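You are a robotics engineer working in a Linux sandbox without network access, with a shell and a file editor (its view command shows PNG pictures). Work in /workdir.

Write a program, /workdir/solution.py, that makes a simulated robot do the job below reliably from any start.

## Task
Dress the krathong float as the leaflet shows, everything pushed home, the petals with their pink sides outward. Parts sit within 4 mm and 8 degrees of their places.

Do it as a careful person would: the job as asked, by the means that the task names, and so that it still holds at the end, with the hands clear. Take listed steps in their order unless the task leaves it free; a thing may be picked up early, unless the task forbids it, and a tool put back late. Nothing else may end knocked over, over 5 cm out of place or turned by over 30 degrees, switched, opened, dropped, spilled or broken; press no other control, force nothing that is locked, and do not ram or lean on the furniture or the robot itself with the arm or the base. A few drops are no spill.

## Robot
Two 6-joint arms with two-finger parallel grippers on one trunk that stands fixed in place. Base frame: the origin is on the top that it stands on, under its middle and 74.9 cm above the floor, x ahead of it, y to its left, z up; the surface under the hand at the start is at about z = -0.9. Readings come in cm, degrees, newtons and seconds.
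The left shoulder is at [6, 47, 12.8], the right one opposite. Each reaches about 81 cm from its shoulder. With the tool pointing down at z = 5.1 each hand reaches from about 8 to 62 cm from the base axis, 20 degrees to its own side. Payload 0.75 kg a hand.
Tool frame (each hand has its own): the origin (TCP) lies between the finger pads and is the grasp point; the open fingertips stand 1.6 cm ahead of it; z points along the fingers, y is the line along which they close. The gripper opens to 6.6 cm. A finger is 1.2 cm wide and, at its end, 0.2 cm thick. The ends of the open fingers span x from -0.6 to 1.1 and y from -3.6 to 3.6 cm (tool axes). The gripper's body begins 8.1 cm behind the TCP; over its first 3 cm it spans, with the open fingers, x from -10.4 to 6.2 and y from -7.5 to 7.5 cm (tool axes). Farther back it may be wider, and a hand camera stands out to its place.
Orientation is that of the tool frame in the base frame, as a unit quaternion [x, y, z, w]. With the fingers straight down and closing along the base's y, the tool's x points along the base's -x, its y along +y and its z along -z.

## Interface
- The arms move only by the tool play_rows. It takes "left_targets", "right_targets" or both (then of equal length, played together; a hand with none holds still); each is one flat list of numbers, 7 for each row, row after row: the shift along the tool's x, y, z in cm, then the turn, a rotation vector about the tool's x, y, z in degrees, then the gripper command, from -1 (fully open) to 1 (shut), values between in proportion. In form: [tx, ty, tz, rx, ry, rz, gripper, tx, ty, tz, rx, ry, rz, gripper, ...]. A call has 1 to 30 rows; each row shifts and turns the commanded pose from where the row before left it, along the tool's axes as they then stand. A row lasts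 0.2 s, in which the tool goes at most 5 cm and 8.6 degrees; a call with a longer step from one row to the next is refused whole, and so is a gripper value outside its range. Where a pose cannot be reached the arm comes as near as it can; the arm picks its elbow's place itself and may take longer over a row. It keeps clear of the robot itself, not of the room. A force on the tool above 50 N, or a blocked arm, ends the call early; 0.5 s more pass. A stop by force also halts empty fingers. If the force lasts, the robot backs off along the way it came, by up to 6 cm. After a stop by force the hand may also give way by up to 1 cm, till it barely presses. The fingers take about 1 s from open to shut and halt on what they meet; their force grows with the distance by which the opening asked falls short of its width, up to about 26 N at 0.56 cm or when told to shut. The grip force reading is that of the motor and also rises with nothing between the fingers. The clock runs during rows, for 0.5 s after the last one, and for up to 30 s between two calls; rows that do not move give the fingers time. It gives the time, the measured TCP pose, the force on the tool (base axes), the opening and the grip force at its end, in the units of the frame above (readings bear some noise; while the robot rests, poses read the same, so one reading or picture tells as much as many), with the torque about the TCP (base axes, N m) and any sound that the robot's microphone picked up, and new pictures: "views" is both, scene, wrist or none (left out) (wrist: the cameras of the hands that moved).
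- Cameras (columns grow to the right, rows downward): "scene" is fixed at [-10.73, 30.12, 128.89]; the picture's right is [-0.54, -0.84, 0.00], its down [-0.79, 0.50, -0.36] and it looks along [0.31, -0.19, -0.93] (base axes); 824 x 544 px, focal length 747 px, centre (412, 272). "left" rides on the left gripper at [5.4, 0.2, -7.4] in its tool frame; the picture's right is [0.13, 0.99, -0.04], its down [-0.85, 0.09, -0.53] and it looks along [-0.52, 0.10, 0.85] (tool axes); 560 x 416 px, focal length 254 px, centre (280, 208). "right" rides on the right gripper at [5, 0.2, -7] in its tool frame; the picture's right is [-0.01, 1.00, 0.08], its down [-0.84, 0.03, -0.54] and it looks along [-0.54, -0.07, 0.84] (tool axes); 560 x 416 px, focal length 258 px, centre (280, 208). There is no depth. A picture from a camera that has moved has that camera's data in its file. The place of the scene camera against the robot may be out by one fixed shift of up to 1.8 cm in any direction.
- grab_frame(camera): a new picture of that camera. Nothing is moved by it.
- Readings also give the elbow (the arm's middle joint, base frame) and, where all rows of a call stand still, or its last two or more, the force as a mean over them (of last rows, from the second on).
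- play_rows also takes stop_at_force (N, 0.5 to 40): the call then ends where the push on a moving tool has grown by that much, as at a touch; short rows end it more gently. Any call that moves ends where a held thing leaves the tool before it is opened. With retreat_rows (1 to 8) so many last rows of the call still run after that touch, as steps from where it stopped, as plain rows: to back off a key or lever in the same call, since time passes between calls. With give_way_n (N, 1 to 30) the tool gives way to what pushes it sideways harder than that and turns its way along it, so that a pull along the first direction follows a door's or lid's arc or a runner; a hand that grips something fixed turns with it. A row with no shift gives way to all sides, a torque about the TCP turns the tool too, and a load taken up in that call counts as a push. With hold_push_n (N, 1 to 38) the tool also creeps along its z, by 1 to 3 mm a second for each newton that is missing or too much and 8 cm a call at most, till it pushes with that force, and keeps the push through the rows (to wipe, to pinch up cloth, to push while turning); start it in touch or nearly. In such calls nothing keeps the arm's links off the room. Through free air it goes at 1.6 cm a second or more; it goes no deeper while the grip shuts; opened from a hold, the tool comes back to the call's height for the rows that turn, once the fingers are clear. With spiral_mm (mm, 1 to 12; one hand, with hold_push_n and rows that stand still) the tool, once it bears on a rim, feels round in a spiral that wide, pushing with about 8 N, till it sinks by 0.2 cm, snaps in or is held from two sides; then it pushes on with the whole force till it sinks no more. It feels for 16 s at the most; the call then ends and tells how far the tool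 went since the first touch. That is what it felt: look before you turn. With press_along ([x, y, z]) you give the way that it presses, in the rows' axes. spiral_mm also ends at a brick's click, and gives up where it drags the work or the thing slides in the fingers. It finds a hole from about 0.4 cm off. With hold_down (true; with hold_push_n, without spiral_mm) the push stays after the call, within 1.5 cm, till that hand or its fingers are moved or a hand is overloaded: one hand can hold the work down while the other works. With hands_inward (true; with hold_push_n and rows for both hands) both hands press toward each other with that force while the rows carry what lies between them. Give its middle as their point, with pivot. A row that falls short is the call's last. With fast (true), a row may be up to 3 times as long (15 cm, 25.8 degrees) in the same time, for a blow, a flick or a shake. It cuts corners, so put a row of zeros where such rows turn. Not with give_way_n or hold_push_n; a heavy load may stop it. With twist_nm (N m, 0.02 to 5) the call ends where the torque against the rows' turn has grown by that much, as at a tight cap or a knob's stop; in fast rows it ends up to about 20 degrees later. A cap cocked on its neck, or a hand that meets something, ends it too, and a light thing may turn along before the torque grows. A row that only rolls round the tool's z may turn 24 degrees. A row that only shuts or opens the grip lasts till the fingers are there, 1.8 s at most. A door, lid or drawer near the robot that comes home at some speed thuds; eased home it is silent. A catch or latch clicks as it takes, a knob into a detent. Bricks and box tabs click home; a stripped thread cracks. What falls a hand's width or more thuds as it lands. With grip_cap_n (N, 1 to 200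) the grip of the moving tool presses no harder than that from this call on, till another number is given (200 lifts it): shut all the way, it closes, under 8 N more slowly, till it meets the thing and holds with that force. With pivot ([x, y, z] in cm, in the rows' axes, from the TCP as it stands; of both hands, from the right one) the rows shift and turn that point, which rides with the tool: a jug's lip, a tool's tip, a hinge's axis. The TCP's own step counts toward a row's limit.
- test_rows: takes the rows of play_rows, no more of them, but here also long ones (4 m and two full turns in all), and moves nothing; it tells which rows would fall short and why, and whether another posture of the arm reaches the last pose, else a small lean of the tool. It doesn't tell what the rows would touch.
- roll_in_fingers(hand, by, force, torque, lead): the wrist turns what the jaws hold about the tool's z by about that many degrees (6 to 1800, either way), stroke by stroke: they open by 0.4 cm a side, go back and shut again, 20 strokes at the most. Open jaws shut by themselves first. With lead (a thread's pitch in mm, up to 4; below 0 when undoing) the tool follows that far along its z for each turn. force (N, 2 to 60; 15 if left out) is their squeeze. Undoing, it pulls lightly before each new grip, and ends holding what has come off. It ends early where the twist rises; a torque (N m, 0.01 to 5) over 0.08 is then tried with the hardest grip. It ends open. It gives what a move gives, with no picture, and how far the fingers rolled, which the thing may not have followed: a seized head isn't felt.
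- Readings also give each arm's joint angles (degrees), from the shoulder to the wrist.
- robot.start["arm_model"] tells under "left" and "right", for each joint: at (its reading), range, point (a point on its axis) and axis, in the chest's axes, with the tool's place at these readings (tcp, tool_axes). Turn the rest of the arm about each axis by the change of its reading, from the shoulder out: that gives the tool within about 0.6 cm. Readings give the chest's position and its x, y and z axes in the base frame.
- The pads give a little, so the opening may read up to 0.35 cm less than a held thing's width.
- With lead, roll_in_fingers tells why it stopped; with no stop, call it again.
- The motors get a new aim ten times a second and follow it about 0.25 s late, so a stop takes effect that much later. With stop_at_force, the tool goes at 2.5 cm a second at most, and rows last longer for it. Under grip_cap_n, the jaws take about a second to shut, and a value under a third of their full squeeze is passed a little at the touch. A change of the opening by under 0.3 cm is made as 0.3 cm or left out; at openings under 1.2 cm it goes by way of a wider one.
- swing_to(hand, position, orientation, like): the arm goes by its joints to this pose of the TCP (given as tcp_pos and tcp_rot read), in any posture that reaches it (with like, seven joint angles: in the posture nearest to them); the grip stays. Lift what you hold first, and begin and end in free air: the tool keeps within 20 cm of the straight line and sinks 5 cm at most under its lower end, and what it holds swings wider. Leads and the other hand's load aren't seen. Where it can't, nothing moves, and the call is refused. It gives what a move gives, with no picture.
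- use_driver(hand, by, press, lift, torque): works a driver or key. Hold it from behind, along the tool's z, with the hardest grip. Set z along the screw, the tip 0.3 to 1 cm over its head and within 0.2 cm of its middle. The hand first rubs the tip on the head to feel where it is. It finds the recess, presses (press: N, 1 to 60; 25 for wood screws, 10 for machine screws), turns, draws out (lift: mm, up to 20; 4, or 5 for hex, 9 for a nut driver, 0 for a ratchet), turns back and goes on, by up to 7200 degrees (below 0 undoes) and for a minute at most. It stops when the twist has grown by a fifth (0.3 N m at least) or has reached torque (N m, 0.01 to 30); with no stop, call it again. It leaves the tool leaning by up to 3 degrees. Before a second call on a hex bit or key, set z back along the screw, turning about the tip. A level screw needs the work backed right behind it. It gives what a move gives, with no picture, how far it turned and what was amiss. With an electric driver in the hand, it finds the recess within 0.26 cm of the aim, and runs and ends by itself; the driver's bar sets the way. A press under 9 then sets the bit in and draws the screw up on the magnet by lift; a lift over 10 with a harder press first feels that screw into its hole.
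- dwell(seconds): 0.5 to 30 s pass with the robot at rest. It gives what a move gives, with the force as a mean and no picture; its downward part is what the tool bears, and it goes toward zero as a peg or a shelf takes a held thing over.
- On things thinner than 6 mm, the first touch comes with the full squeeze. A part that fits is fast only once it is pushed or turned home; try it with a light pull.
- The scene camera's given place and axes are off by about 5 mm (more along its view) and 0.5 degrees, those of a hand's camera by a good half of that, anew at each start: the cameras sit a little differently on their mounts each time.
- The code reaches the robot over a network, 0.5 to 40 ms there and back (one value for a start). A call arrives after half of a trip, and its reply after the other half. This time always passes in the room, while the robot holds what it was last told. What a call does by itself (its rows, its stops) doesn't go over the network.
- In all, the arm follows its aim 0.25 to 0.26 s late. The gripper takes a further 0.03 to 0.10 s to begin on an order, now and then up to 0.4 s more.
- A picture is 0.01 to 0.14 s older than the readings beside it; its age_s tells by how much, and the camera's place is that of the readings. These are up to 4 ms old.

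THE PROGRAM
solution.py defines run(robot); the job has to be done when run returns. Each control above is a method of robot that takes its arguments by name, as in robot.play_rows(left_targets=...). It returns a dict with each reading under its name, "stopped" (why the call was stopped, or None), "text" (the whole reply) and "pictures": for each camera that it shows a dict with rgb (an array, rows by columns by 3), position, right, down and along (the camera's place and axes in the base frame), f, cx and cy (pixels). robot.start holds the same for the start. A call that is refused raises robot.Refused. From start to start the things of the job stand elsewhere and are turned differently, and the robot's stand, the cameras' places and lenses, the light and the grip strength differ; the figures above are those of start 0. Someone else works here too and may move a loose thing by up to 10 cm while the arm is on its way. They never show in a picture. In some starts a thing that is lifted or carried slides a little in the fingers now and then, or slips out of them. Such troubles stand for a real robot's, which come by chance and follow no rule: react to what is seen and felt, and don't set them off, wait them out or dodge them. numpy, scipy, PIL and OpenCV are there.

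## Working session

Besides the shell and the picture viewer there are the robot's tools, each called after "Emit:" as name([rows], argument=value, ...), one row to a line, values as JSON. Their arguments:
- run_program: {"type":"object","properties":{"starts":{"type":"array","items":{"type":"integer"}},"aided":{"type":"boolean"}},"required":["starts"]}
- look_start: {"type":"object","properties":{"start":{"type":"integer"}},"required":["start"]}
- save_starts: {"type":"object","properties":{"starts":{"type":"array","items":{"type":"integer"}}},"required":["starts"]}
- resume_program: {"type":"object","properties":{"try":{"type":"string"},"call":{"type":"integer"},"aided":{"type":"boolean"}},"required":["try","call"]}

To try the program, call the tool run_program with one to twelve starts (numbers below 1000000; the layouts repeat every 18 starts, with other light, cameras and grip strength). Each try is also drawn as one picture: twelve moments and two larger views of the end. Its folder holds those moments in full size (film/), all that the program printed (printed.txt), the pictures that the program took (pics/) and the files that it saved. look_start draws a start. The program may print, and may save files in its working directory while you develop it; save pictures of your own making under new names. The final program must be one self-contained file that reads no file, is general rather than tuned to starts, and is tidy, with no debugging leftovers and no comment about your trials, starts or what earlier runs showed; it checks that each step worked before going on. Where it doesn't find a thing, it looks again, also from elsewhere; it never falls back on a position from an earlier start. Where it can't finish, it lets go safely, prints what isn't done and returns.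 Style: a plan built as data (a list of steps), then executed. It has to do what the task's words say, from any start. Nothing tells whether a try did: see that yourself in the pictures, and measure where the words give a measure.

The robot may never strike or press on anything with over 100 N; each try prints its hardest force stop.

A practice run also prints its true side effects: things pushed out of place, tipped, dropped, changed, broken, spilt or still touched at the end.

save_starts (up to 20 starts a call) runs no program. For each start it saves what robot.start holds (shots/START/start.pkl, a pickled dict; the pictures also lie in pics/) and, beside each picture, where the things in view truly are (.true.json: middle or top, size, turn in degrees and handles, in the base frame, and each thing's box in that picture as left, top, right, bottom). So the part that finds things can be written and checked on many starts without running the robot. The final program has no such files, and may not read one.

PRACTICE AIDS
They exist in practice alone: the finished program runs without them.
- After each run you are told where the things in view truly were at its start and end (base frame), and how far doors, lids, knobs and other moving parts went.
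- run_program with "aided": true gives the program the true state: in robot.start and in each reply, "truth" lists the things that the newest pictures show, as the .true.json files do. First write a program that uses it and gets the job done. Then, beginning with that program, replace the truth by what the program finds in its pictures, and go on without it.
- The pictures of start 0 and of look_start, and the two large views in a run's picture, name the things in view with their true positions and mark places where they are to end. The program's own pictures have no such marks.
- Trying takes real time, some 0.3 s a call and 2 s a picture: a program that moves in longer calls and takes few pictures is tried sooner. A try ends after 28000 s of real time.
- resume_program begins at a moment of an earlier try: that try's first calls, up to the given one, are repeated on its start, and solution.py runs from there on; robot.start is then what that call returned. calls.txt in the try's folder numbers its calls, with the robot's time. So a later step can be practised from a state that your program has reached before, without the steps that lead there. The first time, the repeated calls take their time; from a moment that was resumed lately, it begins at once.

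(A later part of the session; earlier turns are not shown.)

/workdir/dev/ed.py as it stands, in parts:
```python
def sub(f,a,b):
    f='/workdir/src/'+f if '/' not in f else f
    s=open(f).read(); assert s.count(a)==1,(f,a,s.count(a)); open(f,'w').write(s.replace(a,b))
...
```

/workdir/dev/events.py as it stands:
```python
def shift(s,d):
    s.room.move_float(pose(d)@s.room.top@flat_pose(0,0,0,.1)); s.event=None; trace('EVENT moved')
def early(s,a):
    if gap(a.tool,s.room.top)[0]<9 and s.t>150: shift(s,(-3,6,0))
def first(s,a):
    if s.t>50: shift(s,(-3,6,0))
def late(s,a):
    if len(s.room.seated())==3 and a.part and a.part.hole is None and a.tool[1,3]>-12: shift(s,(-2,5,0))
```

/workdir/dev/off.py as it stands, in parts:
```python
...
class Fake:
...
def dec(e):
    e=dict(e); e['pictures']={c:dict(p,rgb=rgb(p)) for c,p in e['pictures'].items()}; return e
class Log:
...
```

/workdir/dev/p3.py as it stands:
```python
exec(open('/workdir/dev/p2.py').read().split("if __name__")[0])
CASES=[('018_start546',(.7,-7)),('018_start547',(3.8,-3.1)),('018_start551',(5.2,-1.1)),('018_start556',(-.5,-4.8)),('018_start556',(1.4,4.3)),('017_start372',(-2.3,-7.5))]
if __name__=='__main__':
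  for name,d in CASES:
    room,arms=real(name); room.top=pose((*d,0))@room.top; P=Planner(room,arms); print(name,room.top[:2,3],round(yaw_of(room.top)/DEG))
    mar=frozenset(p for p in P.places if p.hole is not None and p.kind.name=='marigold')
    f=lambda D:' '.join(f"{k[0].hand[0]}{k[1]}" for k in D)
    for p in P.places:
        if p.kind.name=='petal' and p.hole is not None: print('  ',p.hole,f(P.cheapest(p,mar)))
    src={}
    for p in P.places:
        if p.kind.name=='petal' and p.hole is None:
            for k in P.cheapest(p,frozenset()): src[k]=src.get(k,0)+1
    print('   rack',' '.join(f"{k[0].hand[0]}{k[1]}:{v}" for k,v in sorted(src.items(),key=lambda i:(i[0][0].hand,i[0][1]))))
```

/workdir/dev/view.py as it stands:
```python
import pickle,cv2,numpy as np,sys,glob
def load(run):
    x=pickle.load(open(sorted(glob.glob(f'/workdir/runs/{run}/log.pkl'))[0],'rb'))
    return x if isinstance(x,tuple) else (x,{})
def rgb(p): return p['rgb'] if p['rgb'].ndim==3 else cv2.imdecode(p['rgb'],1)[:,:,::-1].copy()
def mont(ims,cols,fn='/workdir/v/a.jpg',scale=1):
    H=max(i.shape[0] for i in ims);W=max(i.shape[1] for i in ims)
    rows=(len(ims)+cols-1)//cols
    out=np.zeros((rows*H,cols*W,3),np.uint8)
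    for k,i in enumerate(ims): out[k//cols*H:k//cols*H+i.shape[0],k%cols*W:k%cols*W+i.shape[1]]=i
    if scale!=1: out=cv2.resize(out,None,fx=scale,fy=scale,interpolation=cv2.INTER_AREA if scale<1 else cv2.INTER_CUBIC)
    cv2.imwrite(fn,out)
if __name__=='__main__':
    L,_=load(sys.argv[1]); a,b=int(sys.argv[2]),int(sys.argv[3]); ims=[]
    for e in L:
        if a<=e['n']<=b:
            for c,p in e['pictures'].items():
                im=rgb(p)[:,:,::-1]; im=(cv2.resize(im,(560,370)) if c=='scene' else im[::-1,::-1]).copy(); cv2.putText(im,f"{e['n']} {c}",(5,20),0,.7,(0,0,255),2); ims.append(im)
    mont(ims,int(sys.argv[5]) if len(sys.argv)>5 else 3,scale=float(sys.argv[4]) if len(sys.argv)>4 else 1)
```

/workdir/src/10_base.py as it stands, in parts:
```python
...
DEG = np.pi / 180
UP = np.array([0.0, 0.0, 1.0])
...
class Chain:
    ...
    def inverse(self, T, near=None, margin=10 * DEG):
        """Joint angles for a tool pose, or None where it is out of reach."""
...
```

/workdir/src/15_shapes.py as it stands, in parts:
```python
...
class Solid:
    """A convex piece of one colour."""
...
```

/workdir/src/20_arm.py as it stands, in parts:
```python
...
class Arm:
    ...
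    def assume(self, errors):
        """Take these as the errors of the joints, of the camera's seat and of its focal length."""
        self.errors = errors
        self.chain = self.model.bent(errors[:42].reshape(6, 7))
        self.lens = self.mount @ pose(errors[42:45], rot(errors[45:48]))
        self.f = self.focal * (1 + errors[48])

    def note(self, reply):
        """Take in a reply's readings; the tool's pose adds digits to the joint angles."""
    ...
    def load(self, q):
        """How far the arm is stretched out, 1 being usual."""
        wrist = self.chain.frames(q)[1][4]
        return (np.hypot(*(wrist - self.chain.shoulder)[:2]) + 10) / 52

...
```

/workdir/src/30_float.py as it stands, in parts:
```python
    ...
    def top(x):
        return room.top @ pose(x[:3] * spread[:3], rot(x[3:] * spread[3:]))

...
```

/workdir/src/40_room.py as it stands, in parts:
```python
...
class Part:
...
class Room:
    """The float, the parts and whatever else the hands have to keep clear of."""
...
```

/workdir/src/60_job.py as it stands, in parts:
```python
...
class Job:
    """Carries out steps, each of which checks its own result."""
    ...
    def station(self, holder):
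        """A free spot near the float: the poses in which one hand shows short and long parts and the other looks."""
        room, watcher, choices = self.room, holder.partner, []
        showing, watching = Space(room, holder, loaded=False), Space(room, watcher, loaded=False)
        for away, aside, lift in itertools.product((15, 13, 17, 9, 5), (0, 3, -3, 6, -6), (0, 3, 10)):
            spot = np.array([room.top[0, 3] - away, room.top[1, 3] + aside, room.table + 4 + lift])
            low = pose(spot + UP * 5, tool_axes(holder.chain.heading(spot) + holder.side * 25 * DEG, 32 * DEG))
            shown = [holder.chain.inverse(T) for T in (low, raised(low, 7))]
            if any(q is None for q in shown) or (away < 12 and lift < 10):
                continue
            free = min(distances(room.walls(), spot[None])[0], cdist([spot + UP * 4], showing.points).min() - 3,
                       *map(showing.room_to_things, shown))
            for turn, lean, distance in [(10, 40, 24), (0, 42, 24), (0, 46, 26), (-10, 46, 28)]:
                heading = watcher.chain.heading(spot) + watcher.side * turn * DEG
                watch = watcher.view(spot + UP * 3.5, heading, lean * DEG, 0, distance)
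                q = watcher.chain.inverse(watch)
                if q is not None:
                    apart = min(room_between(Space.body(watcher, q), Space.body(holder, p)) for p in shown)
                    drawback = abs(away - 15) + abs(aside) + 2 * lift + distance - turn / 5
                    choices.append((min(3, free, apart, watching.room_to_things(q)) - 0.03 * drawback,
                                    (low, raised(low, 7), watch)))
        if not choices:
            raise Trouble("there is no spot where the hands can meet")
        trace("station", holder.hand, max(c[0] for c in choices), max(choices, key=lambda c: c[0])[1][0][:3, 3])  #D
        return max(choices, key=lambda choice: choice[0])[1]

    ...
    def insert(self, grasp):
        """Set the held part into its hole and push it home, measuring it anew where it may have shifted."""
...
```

```bash
cd /workdir && cat dev/off.py dev/d13.py dev/hook.py; ls runs | tail -30; du -sh runs; cat dev/ends.py | head -60
```

```text
import sys,glob,time; sys.path.insert(0,'/workdir/dev')
from view import *
for _f in sorted(glob.glob('/workdir/src/*.py')): exec(compile(open(_f).read(),_f,'exec'))
np.set_printoptions(suppress=True, precision=2, linewidth=200)
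def trace(*a): print(*[round(float(x),2) if isinstance(x,(float,np.floating)) else x for x in a])
G={}
def keep(*a,**k): pass
class Fake:
    def __init__(s,start): s.start=start
def dec(e):
    e=dict(e); e['pictures']={c:dict(p,rgb=rgb(p)) for c,p in e['pictures'].items()}; return e
class Log:
    def __init__(s,run):
        s.L,s.ex=load(run); s.arms={h:Arm(Fake(dec(s.L[0])),h) for h in HANDS}
        for h in HANDS:
            e=s.ex['errors'][h]
            if len(e)==13: x=np.zeros(49); x[:42:7]=e[:6]; x[42:]=e[6:]; e=x
            s.arms[h].assume(e); s.arms[h].partner=s.arms[OTHER[h]]
    def arm(s,n,h): a=s.arms[h]; a.note(s.L[n]); return a
    def shot(s,n,h=None):
        h=h or [c for c in s.L[n]['pictures'] if c!='scene'][0]; s.arm(n,OTHER[h]); return Shot(s.arm(n,h),dec(s.L[n])['pictures'][h])
def draw(sh,solids,T,size=360,pad=14,floor=-99,txt='',blinds=()):
    px=sh.project(apply(T,np.vstack([s.corners for s in solids]))); px=np.clip(px,0,[559,415]); c=(px.max(0)+px.min(0))/2; r=int((px.max(0)-px.min(0)).max()/2+pad); c=c.round()
    im=cv2.getRectSubPix(sh.rgb,(2*r+1,2*r+1),tuple(map(float,c))); k=size/(2*r+1); im=cv2.resize(im,(size,size),interpolation=cv2.INTER_CUBIC)
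    im=(255*(im/max(im.max(),1))**.75).astype(np.uint8)[:,:,::-1].copy()
    o=Outline(sh,solids,T,floor,blinds)
    if o.count:
        for p in (sh.project(apply(T,o.points))-c+r+.5)*k-.5: cv2.circle(im,tuple((p*16).astype(int).tolist()),16,(0,0,255) if solids[0].tint=='green' else (255,255,0),-1,cv2.LINE_AA,4)
    im=im[::-1,::-1].copy(); cv2.putText(im,txt,(3,14),0,.45,(255,255,255),1); return im
def rebuild(lg,n):
    """the room and arms as they were at call n"""
    L=lg.L; st=[e for e in L[:n+1] if 'state' in e][-1]['state']; room=Room(st['top'],st['s'])
    ns=[e['n'] for e in L if e.get('state',{}).get('step')=='survey'][:8]; shots=[lg.shot(m) for m in ns]
    first=[lg.shot(e['n']) for e in L if e.get('state',{}).get('step')=='learn_arms']
    if 'fixtures' in st: room.fixtures={k:Solid(c) for k,c in st['fixtures'].items()}
    else: room.fixtures['ahead']=find_leaflet(shots[:4]+first,room); room.fixtures.update(find_racks(shots,room))
    room.parts=[Part(room.kinds[k],P,h) for k,P,h in st['parts']]
    for h in HANDS:
        a=lg.arm(n,h); k,a.hold=st['holds'][h]; a.kind=k and room.kinds[k]
    return room,list(lg.arms.values())
import os,gc; os.environ['OMP_NUM_THREADS']=os.environ['OPENBLAS_NUM_THREADS']='1'
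exec(open('/workdir/dev/off.py').read())
def trace(*a): pass
base=ERROR_SPREAD.copy()
exec(open('/workdir/src/30_float.py').read().replace('([10, 0.25] if first > 3 else [0.25])','(3,1,.25)'))
for name in sys.argv[1:]:
    lg=sh=E=room=S=few=arms=None; gc.collect(); lg=Log(name); arms=list(lg.arms.values())
    E=[e for e in lg.L if e.get('state',{}).get('step') in('learn_arms','refine_arms')][-36:]; st=E[-1]['state']; room=Room(st['top'],st['s'])
    for a in arms: a.assume(st['errors'][a.hand])
    S=[]
    for e in E:
        sh=lg.shot(e['n']); px,hs=match_holes(sh,room.top[2,3],room.scale,.8)
        if len(hs)<9: px,hs=holes_nearby(sh,room)
        S.append((sh,px,hs))
    sh,px,hs=S[26]; P=apply(room.top,HOLES[hs]*room.scale); print(name,sh.q/DEG,len(hs),(px-sh.project(P)).mean(0)); q0=sh.q
    for j in range(6):
        def f(x): sh.q=q0+np.eye(6)[j]*x; sh.place(); return (px-sh.project(P)).ravel()
        r=least_squares(f,[0.]); print('  j',j,r.x/DEG,np.sqrt(np.mean(r.fun**2)).round(2),end='')
    sh.q=q0; sh.place(); print()
    for k in (1,4):
        ERROR_SPREAD=base*k; top,s,m=calibrate(arms,S,room.top,room.scale); z=arms[1].errors/base
        print('  k',k,top[:3,3],m[26].round(2),m.max().round(2),m.mean().round(3),[(divmod(int(i),7),z[i].round(1).item()) for i in np.argsort(-abs(z))[:5]])


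import pickle, traceback, time as _time
np.set_printoptions(suppress=True, precision=2, linewidth=250, legacy='1.25')
G = dict(rec=None, job=None, out=None, kept=[])
class Rec:
    def __init__(s, robot):
        s.r = robot; s.start = robot.start; s.Refused = robot.Refused; s.log = []; s.n = 0; s.keep('start', {}, robot.start)
    def keep(s, name, kw, r):
        d = {k: v for k, v in r.items() if k != 'pictures'}; d['call'] = name; d['kw'] = kw; d['n'] = s.n
        d['pictures'] = {c: {k: (cv2.imencode('.png', np.asarray(v)[:, :, ::-1])[1] if k == 'rgb' else v) for k, v in p.items()} for c, p in r.get('pictures', {}).items()}
        for c, p in r.get('pictures', {}).items(): G[c] = s.n
        if d['pictures'] and G['job'] and G['job'].room:
            j = G['job']; d['state'] = dict(top=j.room.top, s=j.room.scale, errors={a.hand: a.errors for a in j.arms}, holds={a.hand: (a.kind and a.kind.name, a.hold) for a in j.arms}, parts=[(p.kind.name, p.pose, p.hole) for p in j.room.parts], fixtures={k: f.corners for k, f in j.room.fixtures.items()}, step=G.get('step'))
        s.log.append(d); s.last = r
    def __getattr__(s, name):
        def f(**kw):
            r = getattr(s.r, name)(**kw); s.n += 1; s.keep(name, kw, r)
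            if r.get('stopped'): trace('STOP', r['stopped'])
            for l in r['text'].split('\n'):
                if l and not l.startswith(('time:','left_','right_','chest ','right joints','left joints','taken','every row','hardest press','stops so far')): trace('NOTE', l[:200])
            return r
        return f
def trace(*a):
    if a[0] == 'STEP': G['step'] = a[1]
    print(G['rec'].n, int(G['rec'].last['time']), *[round(float(x), 2) if isinstance(x, (float, np.floating)) else x for x in a], file=G['out'], flush=True)
def keep(tag, shots, solids, T, floor=-99):
    G['kept'].append((tag, [(G[s.arm.hand], s.arm.hand) for s in shots], solids[0].tint, T, floor))
def expose(job): G['job'] = job
def run(robot):
    G.update(rec=None, job=None, kept=[]); G['rec'] = robot = Rec(robot); G['out'] = open('trace.txt', 'w'); t0 = _time.time()
    try: main(robot)
    except Exception: trace('CRASH', traceback.format_exc()); print(traceback.format_exc()[-300:])
    finally:
        trace('END', _time.time() - t0, _time.process_time()); pickle.dump((robot.log, dict(errors={a.hand: a.errors for a in G['job'].arms}, kept=G['kept'])), open('log.pkl', 'wb'))
023_start1006
023_start1019
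023_start1020
023_start1021
023_start1024
023_start1041
023_start1045
023_start1053
023_start1055
023_start1056
023_start1059
023_start15
F_start0_
F_start10_
F_start11_
F_start12_
F_start13_
F_start14_
F_start15_
F_start16_
F_start17_
F_start1_
F_start2_
F_start3_
F_start4_
F_start5_
F_start6_
F_start7_
F_start8_
F_start9_
11G	runs
"""last two pictures of each try of a batch"""
import sys,glob,cv2,os; sys.path.insert(0,'/workdir/dev')
from view import mont
ims=[]
for d in sorted(glob.glob(f'/workdir/runs/{sys.argv[1]}_start*')):
    fs=sorted(glob.glob(d+'/pics/*.png'),key=lambda f:int(os.path.basename(f).split('_')[0]))[-2:]
    for f in fs:
        im=cv2.imread(f)[::-1,::-1][140:410,165:395].copy(); cv2.putText(im,d.split('start')[-1],(3,14),0,.5,(0,0,255),2); ims.append(im)
mont(ims,6)
```

```bash
cd /workdir && cat dev/fake.py; cat dev/p6.py; cat dev/sum.sh
```

```text
"""crude offline stand-in: python dev/fake.py LAYOUT [events]"""
import sys,os,json,glob,pickle,time
os.environ['OMP_NUM_THREADS']=os.environ['OPENBLAS_NUM_THREADS']='1'
exec(compile(open('/workdir/solution.py').read(),'/workdir/solution.py','exec'))
cv2.setNumThreads(1)
COL=dict(green=(30,75,22),orange=(170,70,15),yellow=(200,180,40),pink=(170,80,130),purple=(60,30,80),red=(120,30,35),tan=(170,140,60))
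TPL=[('marigold',26.1-19.3j),('marigold',26.8-26.7j),('marigold',27.4-34.2j),('marigold',33.4-22.2j),('marigold',34.1-30.1j),('candle',41.2-25.5j),('incense',48-17j),('incense',48.5-24.7j),('incense',49.5-32.7j)]
def rack_under(parts, room):
    middle, size, angle = cv2.minAreaRect(np.float32([part.pose[:2, 3] for part in parts]))
    corners = cv2.boxPoints((middle, (size[0] + 9, size[1] + 9), angle))
    return Solid([(x, y, z) for x, y in corners for z in (room.table, room.rack_top)])
class FakeRobot:
    class Refused(Exception): pass
    def __init__(s,n,event=None):
        s.start=st=pickle.load(open(f'/workdir/shots/{n%18}/start.pkl','rb')); s.rng=rng=np.random.default_rng(n); s.t=0; s.event=event; s.hits=set()
        A={}
        for f in glob.glob(f'/workdir/shots/{n%18}/pics/*.true.json'):
            for x in json.load(open(f))['things']: A[(x['name'],tuple(x['centre']))]=x
        A=list(A.values()); fl=[t for t in A if 'float' in t['name']][0]
        s.room=room=Room(flat_pose(*fl['centre'][:2],fl['foot_top_z'][1],(fl['yaw']+90)*DEG),fl['size'][0]/20); z=room.rack_top-room.depth
        P=[t for t in A if 'petal' in t['name']]; pp=[complex(*t['centre'][:2]) for t in P]; yaw=(P[0]['yaw']+90)*DEG; yaw+=np.pi*(np.cos(yaw)>0)
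        if len(pp)<8:
            u=np.array(pp)/np.exp(1j*yaw); g=np.array([x+1j*y for x in np.linspace(u.real.min(),u.real.max(),4) for y in (u.imag.min(),u.imag.max())]); pp=list(g*np.exp(1j*yaw))
        L=[Part(room.kinds['petal'],flat_pose(p.real,p.imag,z,yaw)@pose((-.45,0,0))) for p in pp]
        seen=[(k,complex(*t['centre'][:2])) for t in A for k in('marigold','candle','incense') if k in t['name']]; T=np.array([p for _,p in TPL])
        cands=[(T-T[i])*np.exp(1j*a*DEG)+seen[0][1] for i in range(9) for a in range(-40,41)]
        T=min(cands,key=lambda c:sum(min(abs(p-x) for (kk,_),x in zip(TPL,c) if kk==k) for k,p in seen))
        R=[Part(room.kinds[k],flat_pose(p.real,p.imag,z,0)) for (k,_),p in zip(TPL,T)]
        room.parts=L+R; room.fixtures.update(left=rack_under(L,room),right=rack_under(R,room))
        s.leaf=pose(room.top[:3,3]*[1,1,0]+[rng.uniform(11,15),0,room.table],rot(UP*rng.uniform(-4,10)*DEG)@rot([0,30*DEG,0])); s.leafc=apply(s.leaf,[(0,20,30),(0,-20,30),(0,-20,0),(0,20,0)])
        room.fixtures['ahead']=Solid(np.vstack([s.leafc,s.leafc+[1,0,0]]))
        s.tex=np.full((600,800,3),220,np.uint8)
        for _ in range(300): cv2.putText(s.tex,chr(rng.integers(65,90)),(int(rng.integers(0,780)),int(rng.integers(20,600))),0,1.2,(40,40,40),3)
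        s.arms={h:Arm(s,h) for h in HANDS}
        for a in s.arms.values(): a.assume(rng.normal(0,.7,49)*ERROR_SPREAD); a.cmd=a.model.forward(a.q); a.qc=a.q.copy(); a.part=None
    def draw(s,a):
        C=a.tool@a.lens; Ci=inv(C); K=2; im=np.full((416*K,560*K,3),(190,170,140),np.uint8)
        def poly(P,col):
            l=apply(Ci,P)
            if l[:,2].max()<1: return
            if l[:,2].min()<1:
                A,B=l[l[:,2]>=1],l[l[:,2]<1]; l=np.vstack([A]+[p+(B-p)*((1-p[2])/(B[:,2:]-p[2])) for p in A])
            px=(l[:,:2]/l[:,2:]*a.f+[280,208])*K-.5; c=px.mean(0); px-=.5*unit(px-c+1e-9); cv2.fillConvexPoly(im,cv2.convexHull((px*16).round().astype(np.int32)),col,cv2.LINE_8,4)
        M=np.array([[a.f*K,0,280*K],[0,a.f*K,208*K],[0,0,1]])@(Ci@s.leaf)[:3]@np.array([[0,0,0],[-.05,0,20],[0,-.05,30],[0,0,1]])
        cv2.warpPerspective(s.tex,M,(560*K,416*K),im,borderMode=cv2.BORDER_TRANSPARENT)
        r=s.room
        for h in HANDS: poly(r.fixtures[h].corners,(170,120,70))
        poly(apply(r.top,r.float.corners),COL['green']); poly(apply(r.top,ring(9.8*r.scale,48)),(170,200,150))
        for i,k in enumerate(HOLE_KINDS): poly(apply(r.mouth(i),[(x,y,0) for x in(-.19,.19) for y in(-.56,.56)] if k=='petal' else ring(np.sqrt(HOLE_AREAS[i]/np.pi)*r.scale,16)),(15,25,12))
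        items=[(so,p.pose,COL[so.tint]) for p in r.parts for so in p.kind.solids]+[(so,T,(15,15,15)) for b in s.arms.values() for so,T in finger_solids(b.tool,b.width)]
        for so,T,c in sorted(items,key=lambda i:-np.linalg.norm(apply(i[1],i[0].middle)-C[:3,3])): poly(apply(T,so.corners),c)
        im=np.clip(cv2.resize(im,(560,416),interpolation=cv2.INTER_AREA)+s.rng.normal(0,2,(416,560,3)),0,255).astype(np.uint8)
        C=a.model.forward(a.q)@a.mount
        return dict(rgb=im,position=C[:3,3],right=C[:3,0],down=C[:3,1],along=C[:3,2],f=a.focal,cx=280.,cy=208.)
    def reply(s,pics=(),text=''):
        r=dict(stopped=None,text=text,time=s.t,pictures={h:s.draw(s.arms[h]) for h in pics})
        for h,a in s.arms.items():
            T=a.model.forward(a.q); r.update({h+'_tcp_pos':T[:3,3],h+'_tcp_rot':Rotation.from_matrix(T[:3,:3]).as_quat(),h+'_grip_width':a.width,h+'_contact_force':[0,0,getattr(a,'fz',0)],h+'_joint angles':np.insert(a.q,2,0)/DEG})
        return r
    def hole(s,p,T):
        return next((i for i in p.kind.holes if np.linalg.norm((s.room.mouth(i)-T)[:2,3])<.14),None)
    def step(s,a):
        s.t+=.2; r=s.room; c=a.qc+np.array([0,1.2*a.load(a.qc),.45,0,0,0])*DEG; b=a.band(a.qc); before=a.tool; a.q=np.clip(a.q,c-b,c+b); p=a.part; a.fz=3.5
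        if p:
            T=a.tool@a.hold; z=r.top[2,3]
            if np.linalg.norm((T-r.top)[:2,3])<10 and T[2,3]<z:
                if p.hole is None and p.pose[2,3]>z-.01: p.hole=s.hole(p,T)
                lift=z-(0 if p.hole is None else r.depth)-T[2,3]
                if lift>0: a.q=a.chain.inverse(raised(a.tool,lift),a.q,-.1); a.fz+=9*lift
            else: p.hole=None
            p.pose=a.tool@a.hold
        if gap(before,a.tool)[0]<.01: return
        for o in r.parts:
            if o is not p and gap(o.pose,a.tool)[0]<30:
                d=room_to_points(a.tool,a.width,o.skin).min()
                if p: d=min(d,distances([(so,p.pose) for so in p.kind.solids],o.skin).min())
                if d<0 and (id(o),int(s.t/5)) not in s.hits: s.hits.add((id(o),int(s.t/5))); trace('HIT',a.hand,o.kind.name,o.hole,d)
        if room_to_walls(a.tool,a.width,r.walls())<-.3: trace('HIT wall',a.hand,a.tool[:3,3])
    def play_rows(s,views='none',grip_cap_n=None,**k):
        (key,rows),=k.items(); h=key.split('_')[0]; a=s.arms[h]; text=''
        for row in np.reshape(rows,(-1,7)):
            if np.linalg.norm(row[:3])>5 or np.linalg.norm(row[3:6])>8.6: raise s.Refused(str(row))
            a.cmd=a.cmd@pose(row[:3],rot(row[3:6]*DEG)); q=a.model.inverse(a.cmd,a.qc,-.02)
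            if q is None: text='out of reach'; break
            a.qc=q; s.step(a)
        w=(1-row[6])*3.3; s.t+=.5
        if w<a.width and not a.part:
            for p in s.room.parts:
                if distances([(so,p.pose) for so in p.kind.solids],apply(a.tool,PAD)[None])[0]<.4 and w<p.kind.thickness: a.part=p; a.hold=inv(a.tool)@p.pose; a.hold=pose(s.rng.normal(0,.05,3),rot([0,s.rng.normal(0,.02),0]))@a.hold
        if a.part and w>a.part.kind.thickness:
            if a.part.hole is not None: a.part.pose=s.room.seat(a.part.hole)
            else: trace('LET GO',a.part.pose[:3,3])
            a.part=None
        a.width=a.part.kind.thickness*.9 if a.part else w
        if s.event: s.event(s,a)
        return s.reply([h] if views=='wrist' else [],text)
    def swing_to(s,hand,position,orientation,like):
        a=s.arms[hand]; a.qc=np.array(like)[JOINTS]*DEG; a.cmd=a.model.forward(a.qc); s.step(a); return s.reply()
if __name__=='__main__':
    ev=None
    if len(sys.argv)>2: exec(open('/workdir/dev/events.py').read()); ev=globals()[sys.argv[2]]
    for n in map(int,sys.argv[1].split(',')):
        d=f'/workdir/runs/F_start{n}_'; os.makedirs(d,exist_ok=True); os.chdir(d); r=FakeRobot(n,ev); run(r); T=open('trace.txt').read()
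        print(n,'seated',len(r.room.seated()),'hits',T.count('HIT'),'miss',T.count('MISS'),'noview',T.count('no view'),'trouble',T.count('TROUBLE'),T.strip().split('\n')[-1],flush=True)
exec(open('/workdir/dev/p3.py').read().split("if __name__=='__main__':\n  for")[0])
for name,d in CASES[int(sys.argv[1])::2]:
    room,arms=real(name); room.top=pose((*d,0))@room.top
    s=min(ring(3.5,16),key=room.crowding); g=[round(float(distances([(room.fixtures[f],np.eye(4))],room.top[None,:3,3]-UP*3.5)[0]),1) for f in('left','right','ahead')]
    room.top=pose(s)@room.top; t=time.time(); print(name,g,s,room.top[:2,3],cost(room,arms),round(time.time()-t),flush=True)
for d in $(ls -d /workdir/runs/$1_start* | sort -V); do t=$d/trace.txt; echo "== $(basename $d) sunk $(grep -c SUNK $t) miss $(grep MISS $t | awk '{printf "%s%s ", substr($4,1,1),$5}') $(tail -1 $t)"; grep -E "TROUBLE|LOST|NOT HOME|STOP|CRASH|NOTE|no view" $t | cut -c1-170 | head -${2:-8}; done
```

```bash
cd /workdir && cat > dev/t1.py <<'E'
import os,gc; os.environ['OMP_NUM_THREADS']=os.environ['OPENBLAS_NUM_THREADS']='1'
exec(open('/workdir/dev/off.py').read())
import pickle
def trace(*a): pass
# cache of states
C={}
if os.path.exists('/workdir/dev/states.pkl'): C=pickle.load(open('/workdir/dev/states.pkl','rb'))
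for d in sorted(glob.glob('/workdir/runs/0*_start*')):
    name=os.path.basename(d)
    if name[:3] not in sys.argv[1:] or name in C: continue
    lg=None; gc.collect(); lg=Log(name)
    E=[e for e in lg.L if e.get('state',{}).get('step')=='pick']
    if not E or 'fixtures' not in E[0]['state']: continue
    C[name]=(lg.L[0],E[0]['state'],{k:v for k,v in E[0].items() if k not in('pictures','state')}); print(name,flush=True)
pickle.dump(C,open('/workdir/dev/states.pkl','wb'))
E
time python dev/t1.py 016 017 018 023; ls -la dev/states.pkl
```

```text
016_start180
016_start181
016_start183
016_start184
016_start187
016_start188
016_start189
016_start193
016_start194
016_start195
016_start196
016_start197
017_start361
017_start362
017_start363
017_start365
017_start366
017_start369
017_start370
017_start371
017_start372
017_start373
017_start374
017_start375
018_start540
018_start543
018_start544
018_start545
018_start546
018_start547
018_start548
018_start551
018_start553
018_start555
018_start556
018_start557
023_start1006
023_start1019
023_start1020
023_start1021
023_start1024
023_start1041
023_start1045
023_start1053
023_start1055
023_start1056
023_start1059
023_start15
-rw-r--r-- 1 agent agent 75342103 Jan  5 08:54 dev/states.pkl
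real	0m10.866s
user	0m4.360s
sys	0m2.133s
```

```bash
cd /workdir && python dev/ends.py 023; ls v
```

```text
a.jpg
a.png
b.jpg
b.png
c.jpg
m0.jpg
m1.jpg
m2.jpg
s4.npy
```

View /workdir/v/a.jpg

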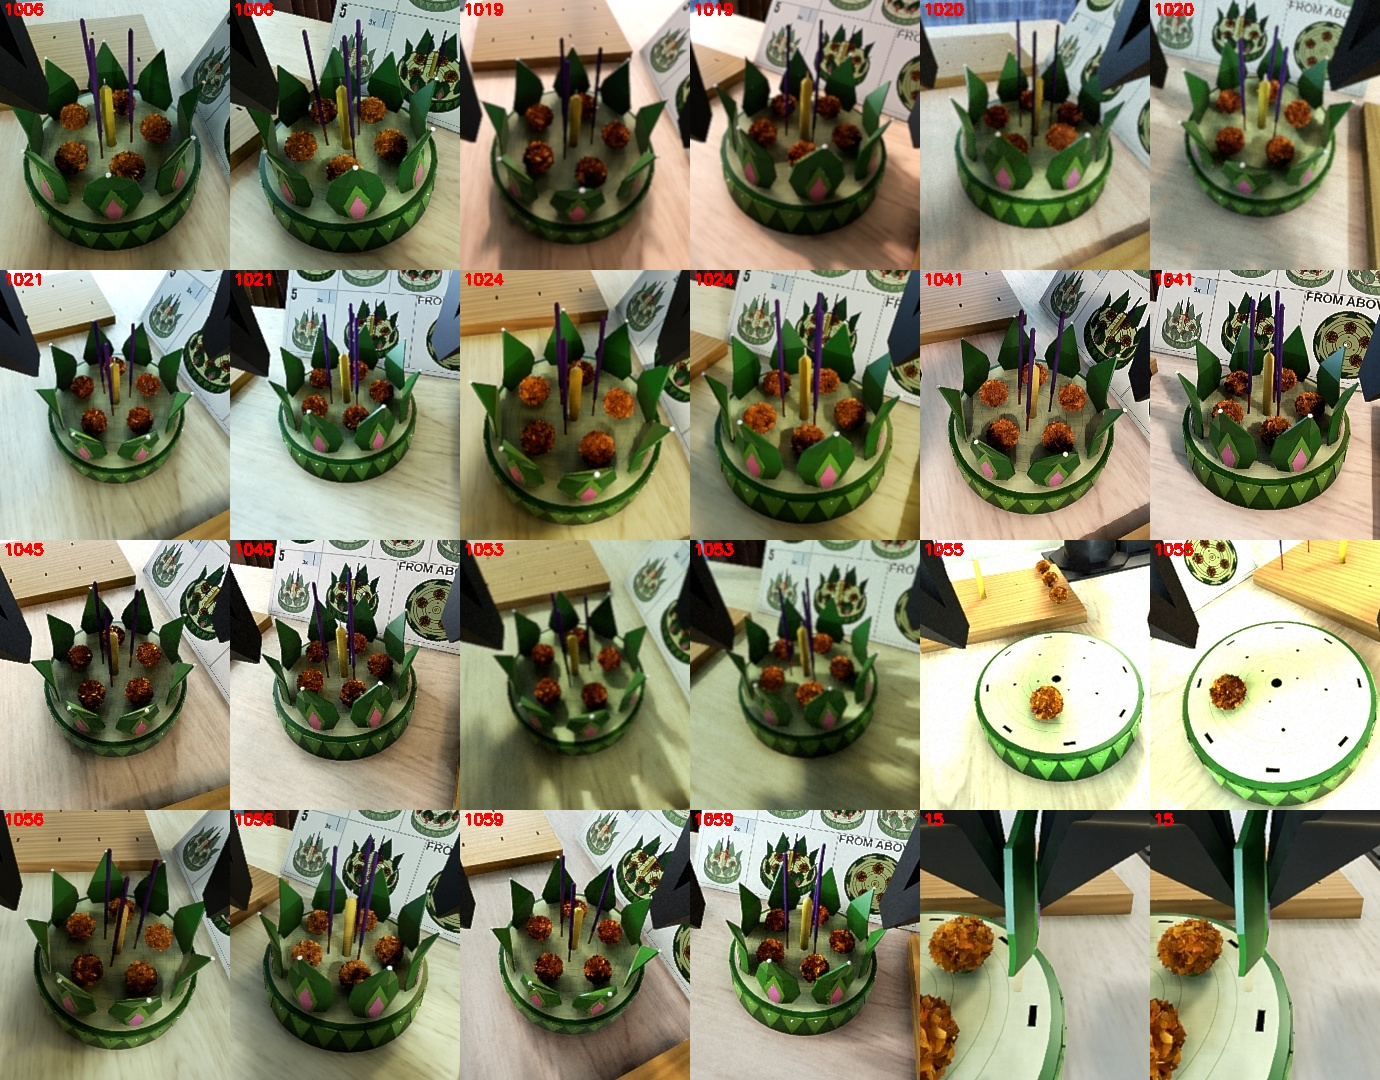

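```bash
cd /workdir && cat > dev/st.py <<'E'
import os,gc; os.environ['OMP_NUM_THREADS']=os.environ['OPENBLAS_NUM_THREADS']='1'
exec(open('/workdir/dev/off.py').read())
import pickle
C=pickle.load(open('/workdir/dev/states.pkl','rb'))
def job_of(name):
    s0,st,e=C[name]; j=Job(Fake(dec(s0))); room=j.room=Room(st['top'],st['s'])
    room.fixtures={k:Solid(c) for k,c in st['fixtures'].items()}; room.parts=[Part(room.kinds[k],P,h) for k,P,h in st['parts']]
    for a in j.arms: a.assume(st['errors'][a.hand]); a.note(e); a.width=6.6
    return j
E
cat > dev/t2.py <<'E'
exec(open('/workdir/dev/st.py').read())
T=[]
def trace(*a): T.append(a)
for name in sorted(C,key=lambda n:int(n.split('start')[1])%18)[int(sys.argv[1])::int(sys.argv[2])]:
    j=job_of(name); out=[]
    for a in j.arms:
        low,high,w=j.station(a); q=a.partner.chain.inverse(w); qs=a.chain.inverse(low); qh=a.chain.inverse(high)
        out.append('%s sc %.2f spot %s watch q1 %4.0f el %3.0f d %.0f show q1 %4.0f %4.0f'%(a.hand[0],T[-1][2],(low[:3,3]-j.room.top[:3,3]).round(),q[1]/DEG,q[2]/DEG,np.linalg.norm((w@a.partner.lens)[:3,3]-low[:3,3]+UP*1.5),qs[1]/DEG,qh[1]/DEG))
    print('%2d'%(int(name.split('start')[1])%18),j.room.top[:2,3].round(),' | '.join(out),flush=True)
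E
python dev/t2.py 0 2
```

```text
 0 [35.  1.] l sc 2.22 spot [-15.   0.   5.] watch q1  -22 el 138 d 26 show q1   14    9 | r sc 2.22 spot [-15.   0.   5.] watch q1  -28 el 143 d 26 show q1   18   13
 1 [37.  0.] l sc 2.22 spot [-15.   0.   5.] watch q1  -23 el 134 d 26 show q1   15   10 | r sc 2.22 spot [-15.   0.   5.] watch q1  -25 el 141 d 26 show q1   17   12
 1 [37.  0.] l sc 2.22 spot [-15.   0.   5.] watch q1  -25 el 139 d 26 show q1   15   10 | r sc 2.26 spot [-15.   0.   5.] watch q1  -19 el 135 d 24 show q1   17   12
 3 [38. -3.] l sc 2.16 spot [-17.   0.   5.] watch q1  -31 el 145 d 26 show q1   21   16 | r sc 2.28 spot [-15.   0.   5.] watch q1  -13 el 130 d 24 show q1   12    6
 3 [38. -3.] l sc 2.22 spot [-15.   0.   5.] watch q1  -30 el 142 d 26 show q1   22   17 | r sc 2.28 spot [-15.   0.   5.] watch q1  -11 el 130 d 24 show q1   12    6
 4 [39. -3.] l sc 2.28 spot [-15.   0.   5.] watch q1  -23 el 140 d 24 show q1   22   17 | r sc 2.10 spot [-15.   0.   5.] watch q1  -20 el 137 d 28 show q1   13    7
 5 [35. -5.] l sc 2.11 spot [-15.   3.   5.] watch q1  -31 el 142 d 26 show q1   17   12 | r sc 2.22 spot [-15.   0.   5.] watch q1  -17 el 131 d 26 show q1    7    2
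 6 [39. -3.] l sc 2.22 spot [-15.   0.   5.] watch q1  -29 el 139 d 26 show q1   23   18 | r sc 2.28 spot [-15.   0.   5.] watch q1  -11 el 129 d 24 show q1   12    7
 7 [36. -2.] l sc 2.22 spot [-15.   0.   5.] watch q1  -31 el 144 d 26 show q1   18   14 | r sc 2.22 spot [-15.   0.   5.] watch q1  -21 el 135 d 26 show q1   12    7
 8 [39. -2.] l sc 2.16 spot [-17.   0.   5.] watch q1  -29 el 139 d 26 show q1   20   16 | r sc 2.22 spot [-15.   0.   5.] watch q1  -18 el 132 d 26 show q1   13    8
 9 [37. -3.] l sc 2.28 spot [-15.   0.   5.] watch q1  -25 el 141 d 24 show q1   20   15 | r sc 2.28 spot [-15.   0.   5.] watch q1  -14 el 131 d 24 show q1   12    6
10 [33. -6.] l sc 2.07 spot [-13.   3.   5.] watch q1  -31 el 141 d 26 show q1   19   15 | r sc 2.22 spot [-15.   0.   5.] watch q1  -16 el 131 d 26 show q1    6   -0
11 [40.  1.] l sc 2.22 spot [-15.   0.   5.] watch q1  -21 el 134 d 26 show q1   16   10 | r sc 2.22 spot [-15.   0.   5.] watch q1  -26 el 138 d 26 show q1   20   15
11 [35. -7.] l sc 2.13 spot [-15.   3.   5.] watch q1  -34 el 147 d 26 show q1   22   17 | r sc 2.22 spot [-15.   0.   5.] watch q1  -11 el 128 d 26 show q1    4   -2
12 [36. -3.] l sc 2.22 spot [-15.   0.   5.] watch q1  -31 el 141 d 26 show q1   20   16 | r sc 2.22 spot [-15.   0.   5.] watch q1  -20 el 135 d 26 show q1   10    5
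13 [40. -3.] l sc 2.28 spot [-15.   0.   5.] watch q1  -22 el 141 d 24 show q1   22   17 | r sc 2.10 spot [-15.   0.   5.] watch q1  -18 el 136 d 28 show q1   14    9
13 [40. -2.] l sc 2.16 spot [-17.   0.   5.] watch q1  -27 el 144 d 26 show q1   20   16 | r sc 2.22 spot [-17.   0.   5.] watch q1  -13 el 131 d 24 show q1   13    8
14 [35.  1.] l sc 2.28 spot [-15.   0.   5.] watch q1  -16 el 133 d 24 show q1   12    7 | r sc 2.22 spot [-15.   0.   5.] watch q1  -30 el 140 d 26 show q1   17   12
15 [39. -7.] l sc 2.28 spot [-15.   0.   5.] watch q1  -31 el 145 d 24 show q1   29   25 | r sc 2.10 spot [-15.   0.   5.] watch q1  -13 el 130 d 28 show q1    7    1
15 [37. -2.] l sc 2.10 spot [-15.   0.   5.] watch q1  -32 el 145 d 28 show q1   20   15 | r sc 2.10 spot [-15.   0.   5.] watch q1  -21 el 139 d 28 show q1   13    8
15 [39. -7.] l sc 2.16 spot [-13.   0.   5.] watch q1  -34 el 146 d 26 show q1   30   26 | r sc 2.10 spot [-15.   0.   5.] watch q1  -13 el 129 d 28 show q1    8    2
16 [40. -1.] l sc 2.22 spot [-15.   0.   5.] watch q1  -25 el 135 d 26 show q1   19   15 | r sc 2.10 spot [-15.   0.   5.] watch q1  -22 el 134 d 28 show q1   16   11
16 [41.  7.] l sc 2.22 spot [-15.   0.   5.] watch q1   -9 el 124 d 26 show q1    8    2 | r sc 2.12 spot [-17.   0.   5.] watch q1  -30 el 146 d 24 show q1   28   24
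17 [36.  3.] l sc 2.22 spot [-15.   0.   5.] watch q1  -20 el 135 d 26 show q1   11    6 | r sc 2.22 spot [-15.   0.   5.] watch q1  -32 el 144 d 26 show q1   20   15
```

```bash
cd /workdir && python - <<'E'
import sys; sys.path.insert(0,'/workdir/dev')
from ed import *
sub('src/60_job.py','''                    drawback = abs(away - 15) + abs(aside) + 2 * lift + distance - turn / 5
''','''                    folded = max(-q[1] / DEG - 26, 0)  # an arm that is folded far back reads less truly
                    drawback = abs(away - 15) + abs(aside) + 2 * lift + distance - turn / 5 + folded ** 2 / 2
''')
E
cat dev/ed.py; python dev/t2.py 0 2; python - <<'E'
import sys
sys.argv=['',0,1]
exec(open('/workdir/dev/t2.py').read().replace("sorted(C,key=lambda n:int(n.split('start')[1])%18)","['023_start15']"))
E
```

```text
def sub(f,a,b):
    f='/workdir/src/'+f if '/' not in f else f
    s=open(f).read(); assert s.count(a)==1,(f,a,s.count(a)); open(f,'w').write(s.replace(a,b))
def span(f,a,b,new):
    f='/workdir/src/'+f if '/' not in f else f
    s=open(f).read(); i=s.index(a); j=s.index(b,i) if b else len(s); open(f,'w').write(s[:i]+new+s[j:])
 0 [35.  1.] l sc 2.22 spot [-15.   0.   5.] watch q1  -22 el 138 d 26 show q1   14    9 | r sc 2.18 spot [-15.   0.   5.] watch q1  -28 el 143 d 26 show q1   18   13
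 1 [37.  0.] l sc 2.22 spot [-15.   0.   5.] watch q1  -23 el 134 d 26 show q1   15   10 | r sc 2.22 spot [-15.   0.   5.] watch q1  -25 el 141 d 26 show q1   17   12
 1 [37.  0.] l sc 2.22 spot [-15.   0.   5.] watch q1  -25 el 139 d 26 show q1   15   10 | r sc 2.26 spot [-15.   0.   5.] watch q1  -19 el 135 d 24 show q1   17   12
 3 [38. -3.] l sc 2.01 spot [-15.   3.   5.] watch q1  -27 el 141 d 28 show q1   17   12 | r sc 2.28 spot [-15.   0.   5.] watch q1  -13 el 130 d 24 show q1   12    6
 3 [38. -3.] l sc 2.13 spot [-15.   3.   5.] watch q1  -23 el 138 d 26 show q1   17   12 | r sc 2.28 spot [-15.   0.   5.] watch q1  -11 el 130 d 24 show q1   12    6
 4 [39. -3.] l sc 2.28 spot [-15.   0.   5.] watch q1  -23 el 140 d 24 show q1   22   17 | r sc 2.10 spot [-15.   0.   5.] watch q1  -20 el 137 d 28 show q1   13    7
 5 [35. -5.] l sc 2.04 spot [-15.   6.   5.] watch q1  -24 el 138 d 26 show q1   12    7 | r sc 2.22 spot [-15.   0.   5.] watch q1  -17 el 131 d 26 show q1    7    2
 6 [39. -3.] l sc 2.13 spot [-15.   3.   5.] watch q1  -23 el 134 d 26 show q1   18   13 | r sc 2.28 spot [-15.   0.   5.] watch q1  -11 el 129 d 24 show q1   12    7
 7 [36. -2.] l sc 2.14 spot [-15.   0.   5.] watch q1  -25 el 137 d 24 show q1   18   14 | r sc 2.22 spot [-15.   0.   5.] watch q1  -21 el 135 d 26 show q1   12    7
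 8 [39. -2.] l sc 2.12 spot [-15.   0.   5.] watch q1  -27 el 138 d 26 show q1   21   17 | r sc 2.22 spot [-15.   0.   5.] watch q1  -18 el 132 d 26 show q1   13    8
 9 [37. -3.] l sc 2.28 spot [-15.   0.   5.] watch q1  -25 el 141 d 24 show q1   20   15 | r sc 2.28 spot [-15.   0.   5.] watch q1  -14 el 131 d 24 show q1   12    6
10 [33. -6.] l sc 1.98 spot [-13.   6.   5.] watch q1  -25 el 136 d 26 show q1   15    9 | r sc 2.22 spot [-15.   0.   5.] watch q1  -16 el 131 d 26 show q1    6   -0
11 [40.  1.] l sc 2.22 spot [-15.   0.   5.] watch q1  -21 el 134 d 26 show q1   16   10 | r sc 2.22 spot [-15.   0.   5.] watch q1  -26 el 138 d 26 show q1   20   15
11 [35. -7.] l sc 2.01 spot [-15.   6.   5.] watch q1  -27 el 142 d 26 show q1   17   12 | r sc 2.22 spot [-15.   0.   5.] watch q1  -11 el 128 d 26 show q1    4   -2
12 [36. -3.] l sc 2.13 spot [-15.   3.   5.] watch q1  -25 el 137 d 26 show q1   16   11 | r sc 2.22 spot [-15.   0.   5.] watch q1  -20 el 135 d 26 show q1   10    5
13 [40. -3.] l sc 2.28 spot [-15.   0.   5.] watch q1  -22 el 141 d 24 show q1   22   17 | r sc 2.10 spot [-15.   0.   5.] watch q1  -18 el 136 d 28 show q1   14    9
13 [40. -2.] l sc 2.14 spot [-17.   0.   5.] watch q1  -27 el 144 d 26 show q1   20   16 | r sc 2.22 spot [-17.   0.   5.] watch q1  -13 el 131 d 24 show q1   13    8
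14 [35.  1.] l sc 2.28 spot [-15.   0.   5.] watch q1  -16 el 133 d 24 show q1   12    7 | r sc 2.13 spot [-15.  -3.   5.] watch q1  -24 el 136 d 26 show q1   12    7
15 [39. -7.] l sc 2.19 spot [-15.   3.   5.] watch q1  -25 el 140 d 24 show q1   24   19 | r sc 2.10 spot [-15.   0.   5.] watch q1  -13 el 130 d 28 show q1    7    1
15 [37. -2.] l sc 2.01 spot [-15.   3.   5.] watch q1  -25 el 141 d 28 show q1   15   10 | r sc 2.10 spot [-15.   0.   5.] watch q1  -21 el 139 d 28 show q1   13    8
15 [39. -7.] l sc 2.00 spot [-13.   3.   5.] watch q1  -28 el 142 d 26 show q1   25   20 | r sc 2.10 spot [-15.   0.   5.] watch q1  -13 el 129 d 28 show q1    8    2
16 [40. -1.] l sc 2.22 spot [-15.   0.   5.] watch q1  -25 el 135 d 26 show q1   19   15 | r sc 2.10 spot [-15.   0.   5.] watch q1  -22 el 134 d 28 show q1   16   11
16 [41.  7.] l sc 2.22 spot [-15.   0.   5.] watch q1   -9 el 124 d 26 show q1    8    2 | r sc 2.08 spot [-17.  -3.   5.] watch q1  -24 el 141 d 24 show q1   23   19
17 [36.  3.] l sc 2.22 spot [-15.   0.   5.] watch q1  -20 el 135 d 26 show q1   11    6 | r sc 2.13 spot [-15.  -3.   5.] watch q1  -25 el 140 d 26 show q1   15   10
15 [39. -7.] l sc 1.92 spot [-15.   6.   5.] watch q1  -26 el 142 d 28 show q1   19   14 | r sc 2.13 spot [-15.  -3.   5.] watch q1   -5 el 120 d 26 show q1    3   -3
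```

```bash
cd /workdir && cat dev/s8.py dev/s9.py; python dev/s8.py 017 018 023 | cut -c1-260 | head -90
```

```text
import re,glob,sys,numpy as np
for f in sorted(sum([glob.glob(f'/workdir/runs/{r}_start*/trace.txt') for r in sys.argv[1:]],[])):
    seq=[]; out=[]
    for l in open(f):
        w=l.split()
        if len(w)<3: continue
        if w[2]=='shift': s=(np.array(re.findall(r'\[([^\]]*)\]',l)[0].split(),float)*100).round().astype(int)
        if w[2] in('SUNK','MISS'):
            seq.append('%d,%d:%s'%(*s,round(float(w[6])*100) if w[2]=='MISS' else 'OK%d'%(round(float(w[6])*100))))
            if w[2]=='SUNK':
                if len(seq)>1: out.append(w[3][0]+w[4]+' '+' '.join(seq))
                seq=[]
    if out: print(f.split('/')[-2][9:],' | '.join(out))
import re,glob,sys,numpy as np
np.set_printoptions(precision=2,suppress=True,linewidth=200)
R=[]
for f in sorted(sum([glob.glob(f'/workdir/runs/{r}_start*/trace.txt') for r in sys.argv[1:]],[])):
    if 'start15/' in f: continue
    on=False
    for l in open(f):
        w=l.split()
        if len(w)<3: continue
        A=lambda:[np.array(x.split(),float) for x in re.findall(r'\[([^\]]*)\]',l)]
        if w[2]=='gauge': hold=A()[0]
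        if w[2]=='hover': hm=A()[1][0]
        if w[2]=='shift': on=True; C=[]; ent=None
        if w[2]=='creep' and on: a=A(); C.append((a[0][2],a[1][2]-4))
        if w[2]=='entered': on=False; ent=A()
        if w[2] in('SUNK','MISS'):
            on=False; C=np.array(C); k=max(np.nonzero(C[:,0]>.5)[0]); R.append(dict(run=f.split('/')[-2][9:],n=w[0],kind=w[3]+('U' if w[3]=='petal' and np.linalg.norm(hold)>6.2 else ''),ok=w[2]=='SUNK',C=C[k+1:],ent=ent,hm=hm,d=float(w[6])))
if __name__=='__main__':
  for kind in 'marigold petal petalU candle incense'.split():
    S=[r for r in R if r['kind']==kind]; ok=[r for r in S if r['ok']]
    print(kind,len(ok),'ok max push',np.percentile([r['C'][:-1,1].max() for r in ok],[10,50,75,90,95,100]),'match ratio',np.percentile([r['ent'][1][1]/r['hm'] for r in ok],[0,2,5,10,50]),'gap',np.percentile([np.linalg.norm(r['ent'][0]) for r in ok],[50,90,95,100]),'plain misses',sum(not r['ok'] and r['ent'] is None for r in S))
    for r in S:
        if not r['ok'] and (r['ent'] is not None): print('    ',r['run'],r['n'],' '.join('%.2f:%.1f'%tuple(c) for c in r['C']),r['ent'][0],r['ent'][1][:2],r['hm'],r['d'])
361 p5 0,0:-12 0,0:OK174 | p6 0,0:-1 0,0:77 0,0:OK174 | p8 0,0:-2 0,0:OK179 | c0 0,0:77 0,0:OK192
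363 m9 0,0:-7 0,0:OK184 | p7 0,0:-2 0,0:OK193 | p3 0,0:-4 0,0:OK185 | c0 0,0:103 0,0:OK197 | i14 0,0:6 0,0:OK205 | i15 0,0:-3 0,0:OK199
365 p4 0,0:107 0,0:OK188
366 i14 0,0:0 0,0:OK202
372 p3 0,0:45 0,0:73 0,0:45 10,0:4 -15,0:OK191 | i14 0,0:0 0,0:OK194
374 i14 0,0:81 0,0:OK193
375 p2 0,0:13 0,0:OK199 | p5 0,0:7 0,0:8 0,0:11 10,0:14 -15,0:OK190 | c0 0,0:76 0,0:95 -15,0:99 15,0:67 0,-10:102 0,15:OK194
540 m12 0,0:126 0,0:OK193 | p5 0,0:8 0,0:OK191 | p2 0,0:16 0,0:-9 0,0:4 10,0:OK193
545 p7 0,0:3 0,0:OK189 | i16 0,0:67 0,0:OK191
548 p4 0,0:-3 0,0:OK178 | i14 0,0:-5 0,0:OK198
551 p5 0,0:-3 0,0:OK193 | p1 0,0:74 0,0:OK196
553 i14 0,0:-13 0,0:OK180
555 m12 0,0:1 0,0:OK182 | p5 0,0:14 0,0:OK204 | p3 0,0:70 0,0:271 0,0:16 10,0:33 -15,0:93 15,0:88 -10,5:OK197 | i14 0,0:-5 0,0:-20 -15,0:-6 15,0:OK191 | i15 15,0:-4 5,0:OK172
556 m11 0,0:-8 0,0:OK187 | p1 0,0:-6 0,0:OK192 | i15 0,0:-2 0,0:OK206 | i16 0,0:-2 0,0:-8 0,0:OK208
557 i16 0,0:-4 0,0:114 0,0:OK194
1019 p2 0,0:-9 0,0:OK185 | p3 0,0:-5 0,0:OK189
1020 p7 0,0:105 0,0:65 -15,0:-21 15,0:OK162 | p8 15,0:96 5,0:-6 15,0:-7 -10,0:-6 20,0:264 0,5:OK191
1024 p8 0,0:-9 0,0:OK195 | p6 0,0:-11 0,0:OK187
1041 p5 0,0:-3 0,0:-5 -15,0:OK185
1053 p7 0,0:-2 0,0:OK182
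1056 p5 0,0:14 0,0:OK187
1059 p6 0,0:-6 0,0:OK184
```

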